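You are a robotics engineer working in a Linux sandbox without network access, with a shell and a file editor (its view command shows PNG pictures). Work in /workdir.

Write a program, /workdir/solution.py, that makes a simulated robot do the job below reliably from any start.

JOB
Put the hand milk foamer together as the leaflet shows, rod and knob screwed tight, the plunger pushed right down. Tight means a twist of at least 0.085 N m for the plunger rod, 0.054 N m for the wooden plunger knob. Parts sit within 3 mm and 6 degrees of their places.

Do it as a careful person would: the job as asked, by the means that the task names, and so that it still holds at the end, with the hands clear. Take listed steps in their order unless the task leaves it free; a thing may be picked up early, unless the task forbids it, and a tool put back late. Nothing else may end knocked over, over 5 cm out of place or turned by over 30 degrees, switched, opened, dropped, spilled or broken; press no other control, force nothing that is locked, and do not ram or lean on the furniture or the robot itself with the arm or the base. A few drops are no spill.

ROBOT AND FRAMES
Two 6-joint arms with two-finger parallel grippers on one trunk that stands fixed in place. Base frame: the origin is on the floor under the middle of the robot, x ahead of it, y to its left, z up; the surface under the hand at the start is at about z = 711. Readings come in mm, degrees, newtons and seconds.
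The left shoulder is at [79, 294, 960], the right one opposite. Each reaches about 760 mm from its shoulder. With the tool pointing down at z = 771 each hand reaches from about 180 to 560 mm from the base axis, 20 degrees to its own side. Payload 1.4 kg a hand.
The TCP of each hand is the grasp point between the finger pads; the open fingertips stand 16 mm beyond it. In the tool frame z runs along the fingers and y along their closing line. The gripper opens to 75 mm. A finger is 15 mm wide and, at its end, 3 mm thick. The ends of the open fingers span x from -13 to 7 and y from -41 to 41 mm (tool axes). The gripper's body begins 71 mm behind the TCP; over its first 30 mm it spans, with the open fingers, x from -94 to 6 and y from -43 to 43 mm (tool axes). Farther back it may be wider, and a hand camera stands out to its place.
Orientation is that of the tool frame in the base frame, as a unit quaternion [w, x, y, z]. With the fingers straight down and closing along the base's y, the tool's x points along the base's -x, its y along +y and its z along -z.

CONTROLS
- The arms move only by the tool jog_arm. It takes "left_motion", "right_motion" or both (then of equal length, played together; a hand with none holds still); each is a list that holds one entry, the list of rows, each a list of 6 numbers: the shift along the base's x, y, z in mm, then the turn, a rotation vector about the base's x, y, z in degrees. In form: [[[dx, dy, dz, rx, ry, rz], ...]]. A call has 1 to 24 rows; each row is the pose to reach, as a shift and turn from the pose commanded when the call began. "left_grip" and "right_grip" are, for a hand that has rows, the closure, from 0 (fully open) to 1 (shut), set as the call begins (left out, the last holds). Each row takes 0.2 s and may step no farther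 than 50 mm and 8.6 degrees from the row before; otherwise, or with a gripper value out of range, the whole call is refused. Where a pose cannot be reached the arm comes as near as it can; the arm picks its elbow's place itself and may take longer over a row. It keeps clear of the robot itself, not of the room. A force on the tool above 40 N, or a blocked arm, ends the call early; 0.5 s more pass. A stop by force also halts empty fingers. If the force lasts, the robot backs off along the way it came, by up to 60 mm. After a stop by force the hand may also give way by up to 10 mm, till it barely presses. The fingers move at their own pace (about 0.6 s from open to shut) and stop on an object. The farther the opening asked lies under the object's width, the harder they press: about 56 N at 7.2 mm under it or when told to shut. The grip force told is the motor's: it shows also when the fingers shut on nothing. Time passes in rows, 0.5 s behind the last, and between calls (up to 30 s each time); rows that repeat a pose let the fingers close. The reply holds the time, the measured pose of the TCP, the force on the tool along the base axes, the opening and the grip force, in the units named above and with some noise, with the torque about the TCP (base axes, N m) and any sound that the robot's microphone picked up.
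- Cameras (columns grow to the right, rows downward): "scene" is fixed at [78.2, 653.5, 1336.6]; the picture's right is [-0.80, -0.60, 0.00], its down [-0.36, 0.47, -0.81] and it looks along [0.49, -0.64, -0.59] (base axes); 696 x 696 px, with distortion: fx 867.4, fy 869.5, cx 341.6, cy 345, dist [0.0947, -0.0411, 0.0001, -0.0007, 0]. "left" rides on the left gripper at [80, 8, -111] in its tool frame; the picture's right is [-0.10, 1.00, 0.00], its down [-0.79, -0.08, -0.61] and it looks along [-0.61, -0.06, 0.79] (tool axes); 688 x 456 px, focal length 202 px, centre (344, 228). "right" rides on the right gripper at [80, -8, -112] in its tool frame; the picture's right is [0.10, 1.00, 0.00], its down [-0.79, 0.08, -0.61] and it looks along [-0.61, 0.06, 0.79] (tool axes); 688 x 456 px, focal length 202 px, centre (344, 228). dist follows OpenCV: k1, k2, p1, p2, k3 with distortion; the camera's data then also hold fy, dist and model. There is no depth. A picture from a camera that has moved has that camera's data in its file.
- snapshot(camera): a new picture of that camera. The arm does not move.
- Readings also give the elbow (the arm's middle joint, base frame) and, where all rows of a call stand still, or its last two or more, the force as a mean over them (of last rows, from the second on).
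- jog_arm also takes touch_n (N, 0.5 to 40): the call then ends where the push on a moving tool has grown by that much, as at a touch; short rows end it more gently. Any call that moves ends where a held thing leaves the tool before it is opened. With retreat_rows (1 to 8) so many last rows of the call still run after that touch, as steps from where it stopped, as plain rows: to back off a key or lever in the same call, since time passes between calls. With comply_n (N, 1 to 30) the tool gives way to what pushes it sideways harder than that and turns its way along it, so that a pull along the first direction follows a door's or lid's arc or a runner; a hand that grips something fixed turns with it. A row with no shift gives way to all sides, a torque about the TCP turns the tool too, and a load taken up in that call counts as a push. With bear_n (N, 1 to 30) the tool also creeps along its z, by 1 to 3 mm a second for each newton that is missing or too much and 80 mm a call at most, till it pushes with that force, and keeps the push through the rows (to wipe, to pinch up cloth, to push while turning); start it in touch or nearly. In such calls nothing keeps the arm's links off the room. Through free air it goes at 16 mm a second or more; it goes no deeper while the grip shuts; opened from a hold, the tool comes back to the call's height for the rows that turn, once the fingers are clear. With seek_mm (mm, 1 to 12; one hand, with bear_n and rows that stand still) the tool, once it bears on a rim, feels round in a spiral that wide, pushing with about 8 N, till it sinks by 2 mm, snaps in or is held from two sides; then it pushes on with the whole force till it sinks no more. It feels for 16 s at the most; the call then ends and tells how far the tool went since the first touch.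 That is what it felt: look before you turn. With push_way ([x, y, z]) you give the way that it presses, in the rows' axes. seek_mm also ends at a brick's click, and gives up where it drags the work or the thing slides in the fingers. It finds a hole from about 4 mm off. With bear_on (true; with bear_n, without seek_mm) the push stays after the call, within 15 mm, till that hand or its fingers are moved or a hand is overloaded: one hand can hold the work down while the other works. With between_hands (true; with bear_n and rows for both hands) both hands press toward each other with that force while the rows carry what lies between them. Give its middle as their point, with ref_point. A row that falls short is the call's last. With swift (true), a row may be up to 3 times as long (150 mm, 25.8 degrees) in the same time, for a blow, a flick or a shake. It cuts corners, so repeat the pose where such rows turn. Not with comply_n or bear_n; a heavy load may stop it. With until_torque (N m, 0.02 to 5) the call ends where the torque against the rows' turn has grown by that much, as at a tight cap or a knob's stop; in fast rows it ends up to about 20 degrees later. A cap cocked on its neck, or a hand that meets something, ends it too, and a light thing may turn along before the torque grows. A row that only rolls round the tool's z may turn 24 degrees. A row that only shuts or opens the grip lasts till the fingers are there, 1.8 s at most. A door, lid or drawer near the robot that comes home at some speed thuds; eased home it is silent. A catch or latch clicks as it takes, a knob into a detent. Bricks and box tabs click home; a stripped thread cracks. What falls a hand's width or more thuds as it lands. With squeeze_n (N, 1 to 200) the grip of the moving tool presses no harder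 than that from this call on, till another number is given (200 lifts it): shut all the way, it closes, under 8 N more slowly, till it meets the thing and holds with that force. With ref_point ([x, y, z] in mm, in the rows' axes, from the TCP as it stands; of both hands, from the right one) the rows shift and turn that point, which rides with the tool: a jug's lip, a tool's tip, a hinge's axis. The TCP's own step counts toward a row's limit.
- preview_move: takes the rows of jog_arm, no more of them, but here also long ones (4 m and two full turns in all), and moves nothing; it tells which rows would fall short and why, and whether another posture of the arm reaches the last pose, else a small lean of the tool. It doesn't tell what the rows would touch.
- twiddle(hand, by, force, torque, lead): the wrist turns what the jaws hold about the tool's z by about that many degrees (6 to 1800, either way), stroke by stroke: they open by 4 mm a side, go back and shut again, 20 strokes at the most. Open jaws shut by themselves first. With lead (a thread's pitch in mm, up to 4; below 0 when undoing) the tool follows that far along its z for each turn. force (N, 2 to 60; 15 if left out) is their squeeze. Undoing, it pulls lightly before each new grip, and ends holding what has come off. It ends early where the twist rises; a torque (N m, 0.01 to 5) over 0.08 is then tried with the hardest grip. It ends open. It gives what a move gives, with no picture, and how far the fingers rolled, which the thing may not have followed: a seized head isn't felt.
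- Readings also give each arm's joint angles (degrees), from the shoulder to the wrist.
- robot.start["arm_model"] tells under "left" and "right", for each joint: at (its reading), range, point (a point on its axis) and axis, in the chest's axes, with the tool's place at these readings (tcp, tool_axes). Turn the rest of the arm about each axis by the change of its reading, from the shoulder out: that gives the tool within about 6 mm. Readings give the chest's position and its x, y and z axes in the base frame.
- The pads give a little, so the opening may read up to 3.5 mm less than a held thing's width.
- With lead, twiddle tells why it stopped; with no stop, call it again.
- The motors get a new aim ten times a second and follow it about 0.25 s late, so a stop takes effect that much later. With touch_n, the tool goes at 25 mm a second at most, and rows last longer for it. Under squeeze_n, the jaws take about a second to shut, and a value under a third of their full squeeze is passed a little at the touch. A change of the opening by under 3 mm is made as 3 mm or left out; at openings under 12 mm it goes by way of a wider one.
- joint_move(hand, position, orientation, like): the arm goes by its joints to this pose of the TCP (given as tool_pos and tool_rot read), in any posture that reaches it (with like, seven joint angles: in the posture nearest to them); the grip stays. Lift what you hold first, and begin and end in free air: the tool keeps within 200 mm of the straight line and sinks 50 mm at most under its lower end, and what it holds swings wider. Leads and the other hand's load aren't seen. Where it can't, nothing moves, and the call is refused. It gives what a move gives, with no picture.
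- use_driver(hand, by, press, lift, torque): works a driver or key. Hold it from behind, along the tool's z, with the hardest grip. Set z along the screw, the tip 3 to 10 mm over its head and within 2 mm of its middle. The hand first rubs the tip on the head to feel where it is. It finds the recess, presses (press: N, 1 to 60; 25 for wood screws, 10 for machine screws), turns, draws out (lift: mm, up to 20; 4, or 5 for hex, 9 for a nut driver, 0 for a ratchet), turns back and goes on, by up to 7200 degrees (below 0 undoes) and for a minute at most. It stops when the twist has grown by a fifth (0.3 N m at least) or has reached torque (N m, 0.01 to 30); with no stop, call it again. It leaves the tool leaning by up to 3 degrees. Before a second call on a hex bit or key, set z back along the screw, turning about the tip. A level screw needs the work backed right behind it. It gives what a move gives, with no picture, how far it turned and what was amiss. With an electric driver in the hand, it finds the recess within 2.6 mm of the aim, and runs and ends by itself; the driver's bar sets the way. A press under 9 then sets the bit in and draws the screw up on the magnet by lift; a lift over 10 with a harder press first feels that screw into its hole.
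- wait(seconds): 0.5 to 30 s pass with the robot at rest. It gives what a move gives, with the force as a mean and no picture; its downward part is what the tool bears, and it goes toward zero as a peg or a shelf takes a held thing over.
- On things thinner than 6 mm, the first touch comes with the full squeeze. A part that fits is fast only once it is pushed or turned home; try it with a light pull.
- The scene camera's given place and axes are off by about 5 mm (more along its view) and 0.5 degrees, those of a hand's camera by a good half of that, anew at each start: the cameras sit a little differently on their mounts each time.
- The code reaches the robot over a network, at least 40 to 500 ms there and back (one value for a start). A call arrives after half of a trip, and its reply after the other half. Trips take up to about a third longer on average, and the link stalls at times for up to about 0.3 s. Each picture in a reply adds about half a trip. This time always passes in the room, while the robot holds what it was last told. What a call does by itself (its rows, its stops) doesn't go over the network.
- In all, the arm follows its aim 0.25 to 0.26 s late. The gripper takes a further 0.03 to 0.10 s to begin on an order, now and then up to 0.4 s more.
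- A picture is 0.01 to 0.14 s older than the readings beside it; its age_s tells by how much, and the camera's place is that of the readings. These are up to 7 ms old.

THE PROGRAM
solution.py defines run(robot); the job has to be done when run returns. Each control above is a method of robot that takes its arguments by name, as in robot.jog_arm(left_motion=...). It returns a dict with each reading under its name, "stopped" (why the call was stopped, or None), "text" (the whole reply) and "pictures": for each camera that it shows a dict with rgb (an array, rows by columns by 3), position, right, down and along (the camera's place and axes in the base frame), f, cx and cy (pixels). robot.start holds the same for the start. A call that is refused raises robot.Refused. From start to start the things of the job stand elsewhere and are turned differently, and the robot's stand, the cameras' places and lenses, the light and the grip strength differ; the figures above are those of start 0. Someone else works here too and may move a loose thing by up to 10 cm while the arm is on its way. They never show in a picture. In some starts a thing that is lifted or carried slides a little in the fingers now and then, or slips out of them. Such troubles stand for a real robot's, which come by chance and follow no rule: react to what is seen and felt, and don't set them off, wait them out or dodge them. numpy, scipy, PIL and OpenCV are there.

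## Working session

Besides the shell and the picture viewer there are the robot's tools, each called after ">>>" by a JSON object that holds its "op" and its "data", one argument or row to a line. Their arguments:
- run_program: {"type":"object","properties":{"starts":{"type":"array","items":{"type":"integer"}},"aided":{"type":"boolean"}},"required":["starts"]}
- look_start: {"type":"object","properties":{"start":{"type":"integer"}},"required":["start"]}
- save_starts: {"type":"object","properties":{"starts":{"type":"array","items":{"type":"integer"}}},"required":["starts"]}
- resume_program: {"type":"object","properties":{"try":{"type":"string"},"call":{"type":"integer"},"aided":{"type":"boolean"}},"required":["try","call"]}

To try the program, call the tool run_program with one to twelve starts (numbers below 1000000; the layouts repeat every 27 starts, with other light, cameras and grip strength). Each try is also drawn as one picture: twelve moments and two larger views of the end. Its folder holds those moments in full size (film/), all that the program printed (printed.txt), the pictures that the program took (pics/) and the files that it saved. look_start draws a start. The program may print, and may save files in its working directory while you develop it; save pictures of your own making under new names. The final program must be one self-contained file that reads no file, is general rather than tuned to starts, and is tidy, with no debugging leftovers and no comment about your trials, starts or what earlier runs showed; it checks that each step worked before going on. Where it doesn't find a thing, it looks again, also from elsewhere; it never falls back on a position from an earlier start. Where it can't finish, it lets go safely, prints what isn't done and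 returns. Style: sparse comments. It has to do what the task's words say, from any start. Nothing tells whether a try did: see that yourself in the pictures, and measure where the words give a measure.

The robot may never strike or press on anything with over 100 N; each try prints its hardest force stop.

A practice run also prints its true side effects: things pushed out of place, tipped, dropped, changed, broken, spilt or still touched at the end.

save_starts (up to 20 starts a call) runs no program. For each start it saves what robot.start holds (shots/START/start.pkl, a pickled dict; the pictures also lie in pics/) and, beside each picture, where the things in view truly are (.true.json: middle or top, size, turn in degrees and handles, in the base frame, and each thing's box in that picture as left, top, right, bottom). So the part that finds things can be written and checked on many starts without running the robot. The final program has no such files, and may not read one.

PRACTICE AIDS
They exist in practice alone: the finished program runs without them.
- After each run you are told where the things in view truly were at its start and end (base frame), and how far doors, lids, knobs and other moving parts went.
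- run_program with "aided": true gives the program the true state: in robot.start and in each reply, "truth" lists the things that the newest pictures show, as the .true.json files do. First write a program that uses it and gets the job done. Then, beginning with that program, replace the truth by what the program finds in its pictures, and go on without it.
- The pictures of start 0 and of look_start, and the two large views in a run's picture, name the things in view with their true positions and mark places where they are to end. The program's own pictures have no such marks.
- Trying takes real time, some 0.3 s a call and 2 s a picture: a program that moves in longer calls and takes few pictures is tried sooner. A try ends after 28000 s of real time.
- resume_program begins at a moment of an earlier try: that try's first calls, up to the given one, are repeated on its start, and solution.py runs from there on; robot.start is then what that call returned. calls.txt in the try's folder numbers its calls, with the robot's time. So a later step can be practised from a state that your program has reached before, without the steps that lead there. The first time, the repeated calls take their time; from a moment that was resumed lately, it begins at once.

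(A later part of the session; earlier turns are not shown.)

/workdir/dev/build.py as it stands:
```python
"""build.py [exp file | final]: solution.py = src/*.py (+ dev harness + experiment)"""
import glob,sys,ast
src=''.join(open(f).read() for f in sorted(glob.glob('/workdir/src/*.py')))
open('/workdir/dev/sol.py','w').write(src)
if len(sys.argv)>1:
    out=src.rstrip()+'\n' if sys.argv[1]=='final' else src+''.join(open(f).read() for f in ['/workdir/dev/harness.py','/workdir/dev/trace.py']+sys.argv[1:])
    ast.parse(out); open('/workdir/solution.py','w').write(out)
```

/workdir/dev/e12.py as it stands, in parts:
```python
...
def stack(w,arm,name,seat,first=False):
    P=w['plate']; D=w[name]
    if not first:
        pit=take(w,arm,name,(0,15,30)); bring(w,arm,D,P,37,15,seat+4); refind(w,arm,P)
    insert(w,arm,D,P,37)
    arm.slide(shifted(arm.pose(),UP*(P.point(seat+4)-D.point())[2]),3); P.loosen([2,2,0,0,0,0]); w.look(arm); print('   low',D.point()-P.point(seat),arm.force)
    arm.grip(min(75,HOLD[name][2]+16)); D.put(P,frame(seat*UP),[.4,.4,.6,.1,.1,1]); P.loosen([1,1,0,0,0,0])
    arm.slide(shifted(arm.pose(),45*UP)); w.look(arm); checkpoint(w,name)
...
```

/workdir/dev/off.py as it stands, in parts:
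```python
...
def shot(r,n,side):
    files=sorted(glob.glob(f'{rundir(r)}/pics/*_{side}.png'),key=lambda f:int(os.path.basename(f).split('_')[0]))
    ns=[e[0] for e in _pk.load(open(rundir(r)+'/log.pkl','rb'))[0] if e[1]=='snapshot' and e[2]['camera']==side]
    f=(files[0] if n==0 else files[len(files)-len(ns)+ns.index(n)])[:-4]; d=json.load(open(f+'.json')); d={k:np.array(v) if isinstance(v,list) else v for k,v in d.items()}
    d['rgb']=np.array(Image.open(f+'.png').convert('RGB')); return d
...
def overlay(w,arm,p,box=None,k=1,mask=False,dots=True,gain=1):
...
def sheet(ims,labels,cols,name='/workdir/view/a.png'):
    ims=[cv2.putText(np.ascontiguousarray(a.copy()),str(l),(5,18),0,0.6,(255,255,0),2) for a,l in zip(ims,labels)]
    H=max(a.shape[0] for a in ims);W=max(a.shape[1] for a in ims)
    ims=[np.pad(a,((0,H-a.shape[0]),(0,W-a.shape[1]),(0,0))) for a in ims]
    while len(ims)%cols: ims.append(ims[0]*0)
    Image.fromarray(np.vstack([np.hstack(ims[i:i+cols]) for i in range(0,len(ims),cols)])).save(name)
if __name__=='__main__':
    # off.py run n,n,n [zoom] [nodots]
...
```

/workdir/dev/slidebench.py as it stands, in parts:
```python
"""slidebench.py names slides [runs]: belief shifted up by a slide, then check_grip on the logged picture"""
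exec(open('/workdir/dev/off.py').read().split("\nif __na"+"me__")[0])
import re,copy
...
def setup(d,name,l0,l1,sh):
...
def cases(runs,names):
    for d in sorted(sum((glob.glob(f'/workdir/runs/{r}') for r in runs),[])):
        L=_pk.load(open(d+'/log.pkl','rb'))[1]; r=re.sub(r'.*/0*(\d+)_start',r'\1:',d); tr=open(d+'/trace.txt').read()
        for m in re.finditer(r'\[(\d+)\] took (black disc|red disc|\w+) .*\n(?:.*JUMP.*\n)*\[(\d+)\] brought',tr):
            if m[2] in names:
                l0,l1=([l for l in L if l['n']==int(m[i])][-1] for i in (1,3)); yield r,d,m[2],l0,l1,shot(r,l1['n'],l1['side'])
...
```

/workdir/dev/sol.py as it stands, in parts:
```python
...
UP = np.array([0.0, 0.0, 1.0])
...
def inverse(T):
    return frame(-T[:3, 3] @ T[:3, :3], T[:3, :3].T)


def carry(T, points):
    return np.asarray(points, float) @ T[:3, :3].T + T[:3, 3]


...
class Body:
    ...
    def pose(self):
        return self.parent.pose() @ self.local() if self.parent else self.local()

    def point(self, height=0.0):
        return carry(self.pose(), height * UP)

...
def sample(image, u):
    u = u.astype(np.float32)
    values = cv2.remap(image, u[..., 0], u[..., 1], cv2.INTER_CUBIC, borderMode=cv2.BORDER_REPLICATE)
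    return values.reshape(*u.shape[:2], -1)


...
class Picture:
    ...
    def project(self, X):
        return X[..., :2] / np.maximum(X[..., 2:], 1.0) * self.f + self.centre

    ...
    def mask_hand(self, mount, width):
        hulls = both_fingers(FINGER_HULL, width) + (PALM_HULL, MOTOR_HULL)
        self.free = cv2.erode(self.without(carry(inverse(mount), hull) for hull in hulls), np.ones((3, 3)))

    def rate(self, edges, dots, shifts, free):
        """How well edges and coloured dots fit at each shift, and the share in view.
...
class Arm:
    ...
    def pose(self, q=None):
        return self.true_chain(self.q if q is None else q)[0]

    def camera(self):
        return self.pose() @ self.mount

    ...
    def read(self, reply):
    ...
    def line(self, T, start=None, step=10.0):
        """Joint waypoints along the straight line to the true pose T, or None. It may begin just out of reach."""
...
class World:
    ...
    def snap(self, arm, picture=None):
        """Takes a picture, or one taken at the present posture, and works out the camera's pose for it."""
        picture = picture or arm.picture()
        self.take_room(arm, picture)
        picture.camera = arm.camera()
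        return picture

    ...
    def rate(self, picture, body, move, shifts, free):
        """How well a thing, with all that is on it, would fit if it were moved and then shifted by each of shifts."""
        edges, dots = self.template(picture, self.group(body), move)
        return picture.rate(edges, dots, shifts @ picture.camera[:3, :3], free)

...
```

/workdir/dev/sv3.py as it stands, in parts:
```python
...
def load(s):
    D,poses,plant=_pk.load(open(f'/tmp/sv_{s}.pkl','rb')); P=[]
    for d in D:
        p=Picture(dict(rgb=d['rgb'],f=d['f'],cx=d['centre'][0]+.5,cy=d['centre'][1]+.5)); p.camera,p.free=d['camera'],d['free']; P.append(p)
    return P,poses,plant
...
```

```bash
cd /workdir && grep -n -i -B3 -A8 JUMP dev/harness.py | head -50; for d in 033_start6 036_start123 036_start161 037_start123 037_start161 037_start163; do echo == $d; grep -E "JUMP|took|brought|Setback|slipped" runs/$d/trace.txt | cut -c1-190 | head -50; done
```

```text
== 033_start6
[24] took holder han l45 w 16.9 tilt2 m81 s57 @(577,154,720)t2
[27] brought (462,-80,722) tilt2 m40 s33 @(467,-82,717)t1
[52] took beaker bea l30 w 59.4 tilt1 m77 s42 @(609,249,722)t2
[55] brought (470,-83,761) tilt1 m68 s41 @(470,-85,760)t2
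[77] JUMP holder (-3,4,0) 0° s33 now (470,-81,711) t0 @(469,-82,711)
[93] took plate pla l0 w 50.8 tilt1 m95 s50 @(494,240,735)t1
[95] brought (467,266,737) tilt1 m76 s53 @(466,264,736)t1
[120] took black disc bla l15 w 50.8 tilt1 m80 s55 @(494,84,757)
[122] brought (472,265,769) tilt1 m61 s56 @(473,263,767)t1
[244] took spacer spa l0 w 16.6 tilt0 m86 s49 @(508,175,732)t1
[246] brought (470,263,770) tilt0 m77 s40 @(470,261,770)t1
[271] took red disc red l30 w 50.8 tilt0 m85 s50 @(492,-9,754)
[274] brought (465,265,766) tilt1 m91 s54 @(464,263,766)
[303] took rod rod l45 w 5.0 tilt2 m82 s52 @(601,66,733)t1
Setback: the left hand was stopped on its way
Setback: the rod slipped out of the fingers
[327] took rod rod l30 w 4.7 tilt3 m76 s46 @(559,159,719)t1
[329] brought (461,266,762) tilt2 m60 s54 @(467,263,750)t2
Setback: the rod does not go on the plate
[582] JUMP rod (-12,9,-12) 9° s48 now (457,275,750) t9 @(464,268,751)t8
[584] brought (468,265,766) tilt1 m81 s60 @(466,263,767)
[750] JUMP plate (-1,-6,0) 0° s46 now (467,269,711) t0 @(467,267,711)
[760] JUMP plate (-1,-10,0) 0° s43 now (466,259,711) t0 @(466,258,711)
[774] took plate rod l45 w 5.0 tilt1 m46 s46 @(459,260,726)t2
[776] brought (461,-74,842) tilt1 m40 s53 @(461,-74,841)t2
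Setback: the holder is not where it was
[796] brought (468,-79,848) tilt0 m50 s51 @(467,-78,848)
[844] took lid lid l45 w 20.9 tilt3 m51 s49 @(477,364,732)
[847] brought (465,-78,896) tilt3 m58 s43 @(465,-77,893)t3
[886] took knob kno r30 w 25.9 tilt1 m100 s54 @(496,-191,734)
[888] brought (474,-83,901) tilt0 m100 s61 @(472,-83,900)t1
== 036_start123
[18] JUMP holder (0,4,0) 0° s43 now (536,12,711) t0 @(537,13,711)
[29] took holder han r45 w 17.1 tilt2 m62 s50 @(529,7,717)t2
[32] brought (410,-403,724) tilt1 m54 s45 @(410,-398,722)t3
Setback: the beaker is not where it was
[61] took beaker bea l15 w 59.2 tilt0 m74 s43 @(499,261,728)t1
[63] brought (415,-5,730) tilt1 m68 s34 @(417,-3,728)t1
[90] took beaker bea r15 w 59.4 tilt1 m70 s32 @(415,-4,729)t1
[93] brought (410,-405,766) tilt1 m73 s37 @(413,-402,764)t1
[124] took black disc bla l30 w 50.9 tilt1 m96 s51 @(459,-94,755)
[126] brought (430,79,763) tilt3 m80 s58 @(430,82,762)t4
[157] took spacer spa l0 w 16.7 tilt0 m87 s48 @(512,184,735)
[159] brought (434,78,768) tilt1 m76 s34 @(435,81,768)t1
[199] took red disc red r30 w 50.4 tilt0 m93 s51 @(463,-186,757)
[201] brought (433,80,769) tilt0 m80 s64 @(435,84,768)
[230] took rod rod r30 w 4.9 tilt1 m71 s43 @(562,-63,737)t1
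[232] brought (433,81,765) tilt0 m87 s53 @(434,84,765)
[409] JUMP plate (2,-3,0) 0° s50 now (446,77,711) t0 @(448,80,711)
[445] took plate rod r30 w 5.0 tilt1 m54 s50 @(445,73,728)t1
[448] brought (408,-402,850) tilt0 m43 s48 @(409,-399,850)
[490] took lid lid r45 w 20.9 tilt1 m72 s45 @(423,253,726)t1
Setback: the right hand was stopped on its way
Setback: the lid slipped out of the fingers
Setback: the lid cannot be seen standing on the table
Setback: the lid cannot be seen standing on the table
Setback: the lid cannot be seen standing on the table
Setback: the lid cannot be seen standing on the table
== 036_start161
[26] took holder han l45 w 16.8 tilt2 m71 s45 @(616,69,713)t3
[28] brought (547,-2,722) tilt3 m71 s45 @(550,-9,718)t3
Setback: the holder is still too far away
[61] took holder han r30 w 16.8 tilt0 m64 s43 @(547,-16,721)t2
[64] brought (462,-320,725) tilt3 m69 s47 @(462,-328,723)t4
Setback: the beaker is not where it was
[93] took beaker bea l30 w 59.5 tilt1 m70 s44 @(601,142,722)t2
[95] brought (463,59,727) tilt1 m67 s37 @(464,54,726)t2
[114] JUMP beaker (5,1,0) 0° s31 now (468,56,711) t0 @(464,50,711)
[122] took beaker bea r30 w 59.1 tilt0 m65 s35 @(460,47,725)
[124] brought (456,-321,762) tilt1 m71 s42 @(457,-327,762)t2
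[152] JUMP plate (5,2,0) 0° s49 now (492,124,711) t0 @(488,117,711)
[166] took plate pla r45 w 50.8 tilt1 m74 s29 @(487,116,732)
[170] brought (511,-428,732) tilt1 m77 s22 @(510,-435,731)t1
[189] took black disc bla r15 w 50.8 tilt1 m65 s55 @(478,-31,755)
[192] brought (510,-431,766) tilt0 m52 s53 @(510,-437,765)
[228] JUMP plate (0,7,0) 0° s48 now (511,-423,711) t0 @(511,-428,711)
[239] took spacer spa r45 w 16.8 tilt2 m77 s45 @(537,36,735)
[242] brought (510,-422,764) tilt1 m70 s46 @(511,-427,763)t1
[306] took red disc red r15 w 51.1 tilt0 m89 s52 @(483,-123,755)
[309] brought (513,-419,766) tilt0 m64 s59 @(514,-425,764)
[372] took rod rod r45 w 4.9 tilt2 m92 s57 @(608,-62,734)t1
[376] brought (508,-421,760) tilt0 m94 s62 @(509,-427,760)
Setback: the plate slipped out of the fingers
[454] JUMP plate (3,5,0) 0° s33 now (502,-416,711) t0 @(501,-424,711)
[610] took plate rod r30 w 4.9 tilt2 m18 s45 @(508,-440,728)t1
[612] brought (457,-322,849) tilt0 m12 s48 @(459,-329,848)
[651] took lid lid l0 w 21.0 tilt0 m97 s64 @(487,251,734)
[653] brought (468,97,732) tilt1 m94 s65 @(469,90,732)
[675] took lid lid r30 w 21.0 tilt2 m60 s53 @(465,89,729)t1
[678] brought (458,-323,902) tilt1 m69 s51 @(458,-328,901)t2
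[714] took knob kno r15 w 25.5 tilt1 m100 s61 @(494,-188,733)t1
[717] brought (459,-324,901) tilt1 m100 s71 @(458,-330,902)
Setback: the holder has crept to the edge of the table
[764] JUMP holder (4,-5,0) 0° s42 now (460,-322,711) t1 @(459,-327,711)
[771] took holder han r0 w 16.8 tilt2 m65 s30 @(453,-331,716)t3
[773] brought (461,-296,715) tilt3 m62 s39 @(463,-300,712)t4
Setback: there was no room to turn the knob
== 037_start123
[27] took holder han r45 w 17.1 tilt2 m70 s50 @(530,8,720)t2
[30] brought (417,-403,726) tilt2 m56 s45 @(419,-399,723)t3
[55] took beaker bea l15 w 59.4 tilt1 m56 s34 @(564,204,725)t1
[57] brought (412,-4,727) tilt1 m66 s33 @(414,-1,725)t1
[84] took beaker bea r15 w 59.2 tilt1 m66 s34 @(411,-5,729)t1
[87] brought (421,-405,767) tilt1 m67 s37 @(424,-402,765)t1
[130] took black disc bla l30 w 50.9 tilt0 m94 s52 @(458,-94,755)
[132] brought (432,80,765) tilt1 m82 s59 @(432,84,766)
[156] took spacer spa l0 w 16.7 tilt1 m88 s45 @(509,185,735)
[158] brought (432,80,768) tilt1 m84 s33 @(433,83,768)t1
[194] took red disc red r30 w 50.9 tilt1 m88 s51 @(463,-187,755)
[197] brought (429,81,767) tilt0 m80 s62 @(431,85,766)
[220] took rod rod r30 w 4.7 tilt2 m75 s38 @(562,-64,719)
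[222] brought (425,80,762) tilt2 m77 s48 @(429,87,744)t2
[223] JUMP plate (-8,6,0) 0° s51 now (421,89,711) t0 @(421,91,711)
[262] JUMP plate (3,4,0) 0° s41 now (418,97,711) t0 @(416,97,710)t7
[280] JUMP plate (-5,-1,0) 0° s22 now (413,99,711) t0 @(405,91,722)t11
[285] JUMP rod (-18,-17,-15) 12° s47 now (406,90,747) t11 @(415,99,749)t14
[292] JUMP plate (-9,-8,0) 0° s43 now (411,91,711) t0 @(410,92,710)t6
[320] JUMP plate (-5,-4,0) 0° s40 now (408,91,711) t0 @(407,91,712)t4
[455] JUMP plate (5,0,0) 0° s39 now (418,97,711) t0 @(419,102,711)
[504] took plate rod r30 w 4.7 tilt2 m66 s44 @(403,86,727)t2
[507] brought (419,-405,848) tilt0 m75 s54 @(419,-401,849)
[547] took lid lid r45 w 20.9 tilt1 m70 s43 @(421,252,724)t2
[550] brought (415,-406,900) tilt1 m47 s36 @(417,-402,899)t1
[590] took knob kno r15 w 25.4 tilt0 m100 s69 @(434,-290,734)
[592] brought (420,-406,899) tilt0 m100 s69 @(421,-402,899)
== 037_start161
[18] JUMP holder (6,-2,0) 0° s38 now (630,67,711) t0 @(626,64,711)
[32] took holder han l45 w 17.1 tilt2 m71 s49 @(617,68,718)t2
[34] brought (616,53,720) tilt2 m75 s47 @(617,47,717)t3
Setback: the holder is still too far away
[57] took holder han l45 w 17.1 tilt2 m69 s44 @(613,48,714)t3
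[60] brought (552,-3,723) tilt3 m60 s42 @(553,-9,721)t3
Setback: the holder is still too far away
[89] took holder han r30 w 17.1 tilt2 m64 s34 @(546,-14,718)t2
[91] JUMP holder (-4,0,-4) 3° s45 now (466,-326,721) t5 @(469,-331,718)t5
[91] brought (469,-326,720) tilt3 m73 s45 @(469,-331,718)t5
[120] took beaker bea l30 w 59.5 tilt1 m79 s43 @(571,208,726)t1
[122] brought (463,57,727) tilt1 m71 s35 @(464,52,725)t1
[149] took beaker bea r30 w 59.5 tilt2 m60 s35 @(460,45,724)t2
[151] brought (466,-327,764) tilt1 m79 s42 @(466,-331,763)t1
[187] took plate pla r45 w 50.8 tilt1 m76 s29 @(487,117,732)
[190] brought (497,-429,731) tilt1 m63 s18 @(496,-433,730)t1
[200] JUMP black disc (-5,-1,0) 0° s54 now (481,-27,733) t0 @(480,-30,733)
[209] took black disc bla r30 w 50.8 tilt1 m85 s54 @(479,-31,756)
[212] brought (502,-433,767) tilt1 m74 s57 @(501,-436,766)t1
Setback: the black disc does not go on the plate
[403] brought (499,-430,768) tilt1 m76 s58 @(499,-432,767)t1
[489] JUMP black disc (1,1,-5) 3° s48 now (498,-430,739) t2 @(497,-433,737)t3
[497] JUMP spacer (-2,4,0) 0° s62 now (537,43,711) t0 @(536,38,711)
[504] took spacer spa r45 w 16.8 tilt1 m70 s48 @(538,39,736)t1
[507] brought (499,-426,765) tilt1 m68 s45 @(497,-429,765)
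[533] took red disc red r15 w 51.1 tilt0 m93 s58 @(483,-123,755)
[536] brought (499,-424,766) tilt1 m65 s52 @(499,-428,764)
[628] JUMP plate (-5,1,0) 0° s39 now (498,-426,711) t0 @(497,-429,711)
[640] took rod rod r45 w 4.9 tilt2 m91 s57 @(608,-62,734)t1
[643] brought (494,-422,762) tilt1 m90 s61 @(493,-426,762)
[678] JUMP plate (3,-2,0) 0° s33 now (501,-426,711) t0 @(498,-431,711)
[687] JUMP plate (2,4,0) 0° s37 now (500,-426,711) t0 @(497,-430,711)
[786] JUMP plate (0,6,0) 0° s36 now (501,-419,711) t0 @(498,-423,711)
[833] took plate rod r30 w 4.9 tilt0 m71 s48 @(493,-419,729)t1
[835] brought (467,-326,849) tilt0 m60 s51 @(466,-330,848)t1
[864] took lid lid l0 w 21.0 tilt0 m91 s62 @(486,250,734)
[866] brought (470,90,733) tilt1 m89 s64 @(469,84,734)
[888] took lid lid r30 w 21.0 tilt4 m64 s53 @(471,83,730)
[891] brought (468,-329,900) tilt1 m73 s45 @(466,-334,897)t4
[931] took knob kno r15 w 25.5 tilt0 m100 s66 @(496,-188,734)
[934] brought (470,-326,902) tilt0 m100 s72 @(468,-330,902)t1
== 037_start163
[18] JUMP holder (-5,-1,0) 0° s43 now (625,10,711) t0 @(628,7,711)
[29] took holder han r45 w 17.0 tilt3 m78 s47 @(617,1,713)t3
[32] brought (466,-390,721) tilt3 m71 s34 @(468,-394,718)t4
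[59] took beaker bea l45 w 59.5 tilt2 m77 s63 @(604,179,721)t2
[61] brought (571,7,721) tilt2 m66 s52 @(574,1,720)t2
[81] JUMP beaker (5,9,0) 0° s14 now (581,12,711) t0 @(642,-26,711)
[82] JUMP beaker (4,1,0) 0° s15 now (585,13,711) t0 @(642,-26,711)
Setback: the beaker is not where it was
[96] took beaker bea r45 w 59.5 tilt2 m84 s59 @(634,-31,720)t2
[99] brought (469,-393,763) tilt2 m95 s76 @(470,-397,761)t2
Setback: the plate slipped out of the fingers
[165] took plate pla r30 w 50.0 tilt0 m82 s40 @(496,31,730)t1
[168] brought (468,-264,733) tilt1 m92 s21 @(467,-267,734)t1
[185] took black disc bla r30 w 50.3 tilt0 m100 s53 @(505,-105,756)
[188] brought (473,-261,766) tilt1 m100 s51 @(472,-265,766)t1
[283] took spacer spa r45 w 16.7 tilt0 m98 s40 @(483,118,733)
[286] brought (470,-264,766) tilt1 m83 s42 @(469,-269,766)t1
[329] took red disc red r0 w 51.0 tilt0 m96 s51 @(495,-197,754)
[331] brought (469,-263,763) tilt0 m96 s50 @(469,-268,763)t1
[358] took rod rod r45 w 4.8 tilt2 m91 s50 @(613,-88,732)t1
[360] brought (464,-264,763) tilt1 m85 s54 @(465,-268,762)
[379] JUMP plate (4,-1,0) 0° s47 now (473,-264,711) t0 @(473,-267,711)
[381] JUMP plate (5,0,0) 0° s49 now (478,-263,711) t0 @(477,-267,711)
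[397] JUMP plate (5,1,0) 0° s45 now (483,-262,711) t0 @(481,-267,711)t2
[520] JUMP plate (-3,-3,0) 0° s38 now (479,-266,711) t0 @(478,-270,711)
[550] JUMP plate (1,-4,0) 0° s43 now (478,-271,711) t0 @(477,-276,711)
[572] took plate rod r30 w 4.8 tilt1 m83 s42 @(468,-279,728)t1
[574] brought (467,-393,843) tilt1 m75 s52 @(466,-398,842)t2
[617] took lid lid l15 w 21.1 tilt1 m77 s63 @(507,222,730)t1
Setback: the left hand was stopped on its way
Setback: the lid slipped out of the fingers
[652] took lid lid r15 w 20.7 tilt0 m90 s58 @(461,9,733)t1
[655] brought (470,-395,898) tilt1 m93 s55 @(469,-400,896)t1
[693] took knob kno r15 w 25.5 tilt0 m100 s65 @(512,-296,736)
[695] brought (475,-396,905) tilt0 m100 s62 @(474,-401,904)t1
```

```bash
cd /workdir && diff -r src src_r38 && cat > dev/slideprof.py <<'EOF'
"""score profile along gravity for held things after a carry"""
exec(open('/workdir/dev/slidebench.py').read().split("\nif __na"+"me__")[0])
drops=np.arange(-36,37,1.0)
for r,d,name,l0,l1,sh in cases(sys.argv[2:] or ['037_*'],sys.argv[1].split(',')):
    j,arm,b,ref=setup(d,name,l0,l1,sh); w=j.world; p=w.snap(arm); tool=arm.pose()
    S=np.array([w.rate(p,b,np.eye(4),-drops[:,None]*UP+y*tool[:3,1],p.free)[0] for y in (-.8,0,.8)]).max(0)
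    i=S.argmax(); far=np.abs(drops-drops[i])>4
    print(f'{r:7}',name[:5],'best %3d s%2.0f'%(drops[i],100*S[i]),'rival %.2f at %3d'%(S[far].max()/S[i],drops[far][S[far].argmax()]),'|',' '.join('%3.0f'%(100*S[min(max(i+k,0),72)]/S[i]) for k in (-27,-18,-11,-7,-5,-3,-2,2,3,5,7,11,18,27)),flush=True)
EOF
python3 dev/slideprof.py rod,plate '036_*' '037_*' '033_start6'
```

```text
33:6    plate best   0 s51 rival 0.56 at  -7 |   0   5  35  56  54  76  88  86  73  54  48  38  24  14
33:6    rod best   4 s56 rival 0.93 at  -1 |  69  82  86  90  93  95  97  99  94  89  87  88  86  74
33:6    plate best   0 s53 rival 0.46 at   5 |   5  11  19  34  45  58  78  79  59  46  43  23  14  12
36:123  rod best  -1 s53 rival 0.90 at  -6 |  71  80  86  88  90  95  97  95  91  89  89  82  82  81
36:123  plate best   0 s48 rival 0.60 at   5 |   9  13  29  45  53  81  91  95  83  60  50  29  16   9
36:137  plate best   0 s38 rival 0.63 at  -9 |  12  22  43  53  36  46  65  73  52  47  53  37  18  12
36:137  rod best  -2 s58 rival 0.91 at  -8 |  63  76  85  90  91  96  95  99  96  90  88  83  74  70
36:137  plate best   1 s51 rival 0.65 at  -4 |   8  14  30  49  65  86  93  73  58  50  45  22  11   9
36:152  plate best   1 s35 rival 0.63 at   6 |   5  13  58  58  53  77  88  86  74  63  58  43  27   7
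36:152  rod best  -2 s58 rival 0.91 at  -7 |  63  75  86  90  91  94  96  98  96  90  89  82  81  87
36:152  plate best  -2 s47 rival 0.69 at   3 |   7  11  18  43  49  70  82  93  86  69  49  22  13  10
36:155  plate best   0 s30 rival 0.58 at  -8 |   1  13  28  48  34  38  57  77  60  53  49  34  19   3
36:155  rod best   0 s60 rival 0.92 at  -6 |  70  78  85  91  91  97  99  92  91  89  90  90  82  74
36:155  plate best   2 s44 rival 0.86 at  -3 |  13  18  33  59  86  94  95  80  73  62  61  35  18  19
36:157  plate best   0 s48 rival 0.51 at  -8 |   0   7  37  50  46  57  73  81  66  49  51  37  26  10
36:157  rod best   0 s54 rival 0.92 at  -5 |  69  77  87  90  92  94  98  96  95  90  86  79  80  82
36:157  plate best   2 s47 rival 0.80 at  -3 |  13  23  39  69  80  90  94  81  75  62  54  32  21  17
36:158  rod best  -1 s60 rival 0.94 at  -9 |  62  77  89  93  93  93  97  97  94  90  86  78  71  76
36:158  plate best   0 s50 rival 0.49 at  -5 |   5   9  19  36  49  64  81  80  56  42  36  22  11  11
36:159  plate best   1 s25 rival 0.66 at  -6 |   0  11  29  66  37  52  69  78  59  41  40  31  23   6
36:159  rod best   0 s50 rival 1.00 at  26 |  70  79  88  95  94  95  96  97  94  90  89  83  90  98
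36:159  plate best   0 s42 rival 0.77 at   5 |  14  20  29  55  72  81  85  93  93  77  64  49  20  15
36:159  plate best   2 s42 rival 0.89 at  -3 |  15  20  35  76  89  93  98  85  81  69  64  31  19  12
36:159  plate best   0 s51 rival 0.57 at  -5 |   8  11  24  46  57  78  87  91  81  54  46  32  14   8
36:161  plate best  -9 s27 rival 0.80 at   0 |   0  10  31  63  63  60  62  60  46  41  29  19  37   3
36:161  rod best  -1 s63 rival 0.88 at  -6 |  63  73  82  84  88  89  90  91  89  83  81  76  75  62
36:161  plate best  -2 s49 rival 0.67 at   3 |   7  11  19  40  48  63  76  87  80  67  55  27  12   8
37:123  rod best  10 s51 rival 0.99 at  21 |  79  86  91  95  98  98 100  98  97  95  97  99  90  84
37:123  plate best   0 s53 rival 0.54 at  -5 |   8  10  18  45  54  74  88  94  83  52  46  29  14  11
37:161  plate best  -8 s27 rival 0.69 at   0 |   5   0  16  35  35  60  60  69  64  19  52  16  25   5
37:161  rod best  -1 s62 rival 0.88 at  -6 |  61  73  82  88  88  91  91  95  89  87  82  78  76  65
37:161  plate best  -1 s50 rival 0.58 at  -6 |   8  12  22  47  58  72  85  95  80  53  47  26  12  10
37:162  rod best   0 s57 rival 0.92 at  -5 |  58  72  85  87  92  90  94  95  91  90  82  78  79  66
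37:162  plate best  -2 s39 rival 0.83 at   3 |  14  18  30  40  43  71  82  95  86  83  75  50  24  25
37:163  plate best   0 s21 rival 0.61 at  -9 |   0  10  41  32  25  31  50  39  30  16  28  26  10   3
37:163  rod best  -1 s53 rival 0.94 at  20 |  59  74  79  88  86  93  91  99  97  92  86  81  89  84
37:163  plate best   0 s50 rival 0.61 at  -5 |   9  12  29  48  61  80  95  88  67  48  47  25  12   7
37:167  rod best   1 s58 rival 0.87 at  -4 |  59  73  81  84  87  92  96  89  89  85  84  78  71  66
37:167  plate best   0 s51 rival 0.46 at  -5 |   7   7  21  31  46  53  69  82  60  44  38  25  13  13
37:169  rod best   0 s58 rival 0.88 at  -6 |  55  68  80  85  87  89  92  94  90  87  83  77  73  61
37:169  plate best   0 s51 rival 0.45 at   5 |   5  11  22  36  45  61  81  69  55  45  40  19  10   8
37:171  plate best   0 s13 rival 0.83 at  -9 |   0  23  36  36  27  45  70  64  46  38  61  41  17  12
37:171  rod best  -1 s65 rival 0.91 at   4 |  57  70  80  87  87  91  90  96  92  91  86  79  74  67
37:171  plate best   3 s35 rival 0.99 at  -4 |  19  31  60  99  98  81  83  80  77  52  43  31  18  12
37:171  plate best   0 s51 rival 0.60 at  -5 |   7  12  28  48  60  83  92  80  65  48  48  24  11   8
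37:173  plate best   0 s33 rival 0.41 at  -9 |   1   5  18  27  17  26  44  45  32  33  39  21  14   7
37:173  rod best  -1 s64 rival 0.90 at   4 |  66  72  78  85  85  89  90  99  95  90  85  82  72  66
37:173  plate best  -1 s42 rival 0.81 at   4 |  13  22  30  37  49  83  90  85  80  81  70  51  23  14
37:173  plate best   0 s50 rival 0.52 at   5 |   8  10  20  43  52  70  83  91  79  52  44  28  10   7
37:183  rod best  -2 s54 rival 0.97 at   4 |  65  74  86  90  89  93  93  99  96  93  95  86  83  86
37:183  plate best   0 s51 rival 0.59 at  -5 |   8  11  26  48  59  82  97  95  85  58  46  36  14   9
```

```bash
cd /workdir && cat > dev/slideview.py <<'EOF'
exec(open('/workdir/dev/slidebench.py').read().split("\nif __na"+"me__")[0])
ims=[];L=[]
for r,d,name,l0,l1,sh in cases(sys.argv[2:] or ['037_*'],sys.argv[1].split(',')):
    j,arm,b,ref=setup(d,name,l0,l1,sh); w=j.world
    for l in (l0,l1):
        p=Picture(shot(r,l['n'],l['side'])); p.mask_hand(arm.mount,arm.width); p.camera=arm.camera()
        u=p.project(carry(inverse(p.camera),np.array([b.point(-30),b.point(140)]))); c=u.mean(0).astype(int)
        box=(c[0]-25,c[1]-75,c[0]+25,c[1]+75)
        im=overlay(w,arm,p,box,4,dots=False)
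        for h in (0,27.5,100,123.3,133):
            v=(p.project(carry(inverse(p.camera),b.point(h)))-box[:2]+.5)*4
            cv2.line(im,(int(v[0])+35,int(v[1])),(int(v[0])+55,int(v[1])),(0,255,0),1)
        ims.append(im[::-1,::-1]); L.append(f'{r}/{l["n"]}')
sheet(ims,L,8)
EOF
python3 dev/slideview.py rod 033_start6 037_start123 036_start159 037_start163 037_start183 037_start167 036_start152 037_start161
```

```text
(no output)
```

View /workdir/view/a.png

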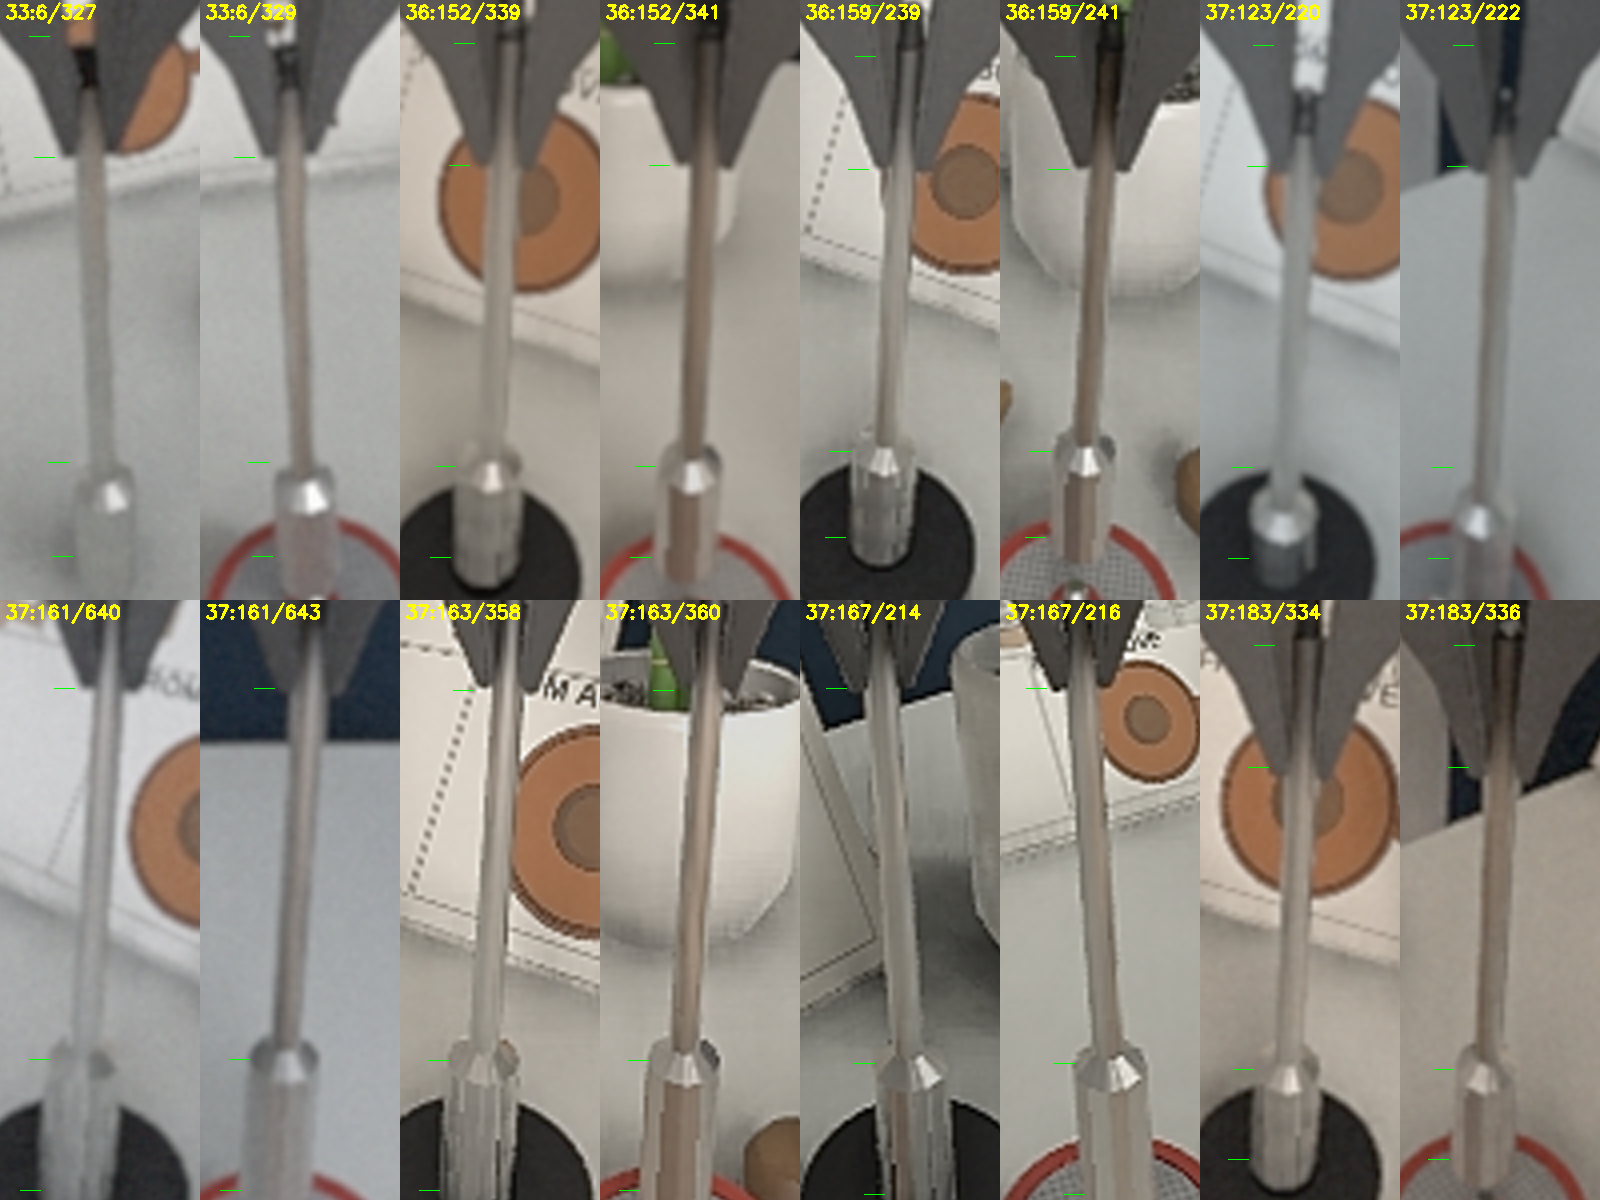

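```bash
cd /workdir && cat > dev/rodset.py <<'EOF'
"""collects held-rod pictures (took/brought) with the believed camera-relative pose -> dev/rodset.pkl"""
exec(open('/workdir/dev/slidebench.py').read().split("\nif __na"+"me__")[0])
out=[]
for d in sorted(glob.glob('/workdir/runs/03[0-7]_*')):
    if not os.path.exists(d+'/log.pkl') or not os.path.exists(d+'/trace.txt'): continue
    try: L=_pk.load(open(d+'/log.pkl','rb'))[1]
    except Exception as e: print(d,e); continue
    r=re.sub(r'.*/0*(\d+)_start',r'\1:',d); tr=open(d+'/trace.txt').read()
    for m in re.finditer(r'\[(\d+)\] took (rod|plate) rod ([lr]\d+) .*\n(?:.*JUMP.*\n)*\[(\d+)\] brought',tr):
        for k,i in (('took',1),('brought',4)):
            try:
                l=[l for l in L if l['n']==int(m[i])][-1]; sh=shot(r,l['n'],l['side'])
                out.append(dict(r=r,n=l['n'],kind=k,name=m[2],way=m[3],shot={k:sh[k] for k in ('rgb','f','cx','cy')},T=inverse(l['cam'])@l['poses']['rod'],mount=l['mount'],width=l['width']))
            except Exception as e: print(r,repr(e))
_pk.dump(out,open('/workdir/dev/rodset.pkl','wb')); print(len(out),collections.Counter((o['name'],o['way'][1:]) for o in out))
EOF
python3 dev/rodset.py
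```

```text
162 Counter({('rod', '45'): 34, ('plate', '30'): 34, ('rod', '30'): 30, ('plate', '15'): 28, ('rod', '0'): 24, ('plate', '45'): 12})
```

```bash
cd /workdir && cat > dev/glint.py <<'EOF'
exec(open('/workdir/dev/off.py').read().split("\nif __na"+"me__")[0])
D=_pk.load(open('/workdir/dev/rodset.pkl','rb'))
def strip(o,drops):
    p=Picture(o['shot']); T=o['T']; eye=inverse(T)[:3,3]; az=np.arctan2(eye[1],eye[0])+np.linspace(-1.2,1.2,25)
    X=np.stack([5.3*np.cos(az),5.3*np.sin(az),0*az+28.9],1)-drops[:,None,None]*UP
    return p,sample(p.soft,p.project(carry(T,X))).mean(2)
if __name__=='__main__':
    drops=np.arange(-25,45,.5); ims=[];L=[]
    for o in D:
        if o['name']!=sys.argv[1]: continue
        p,g=strip(o,drops); ims.append(np.repeat(cv2.resize(np.clip((g-60)*1.4,0,255).astype(np.uint8),(62,280))[...,None],3,2)); ims[-1][100,:6]=0,255,0
        cv2.putText(ims[-1],o['way'],(2,270),0,.5,(255,255,0),1); cv2.putText(ims[-1],o['r'],(0,250),0,.45,(255,255,0),1); L.append('')
    sheet(ims,L,24)
EOF
python3 dev/glint.py rod
```

```text
(no output)
```

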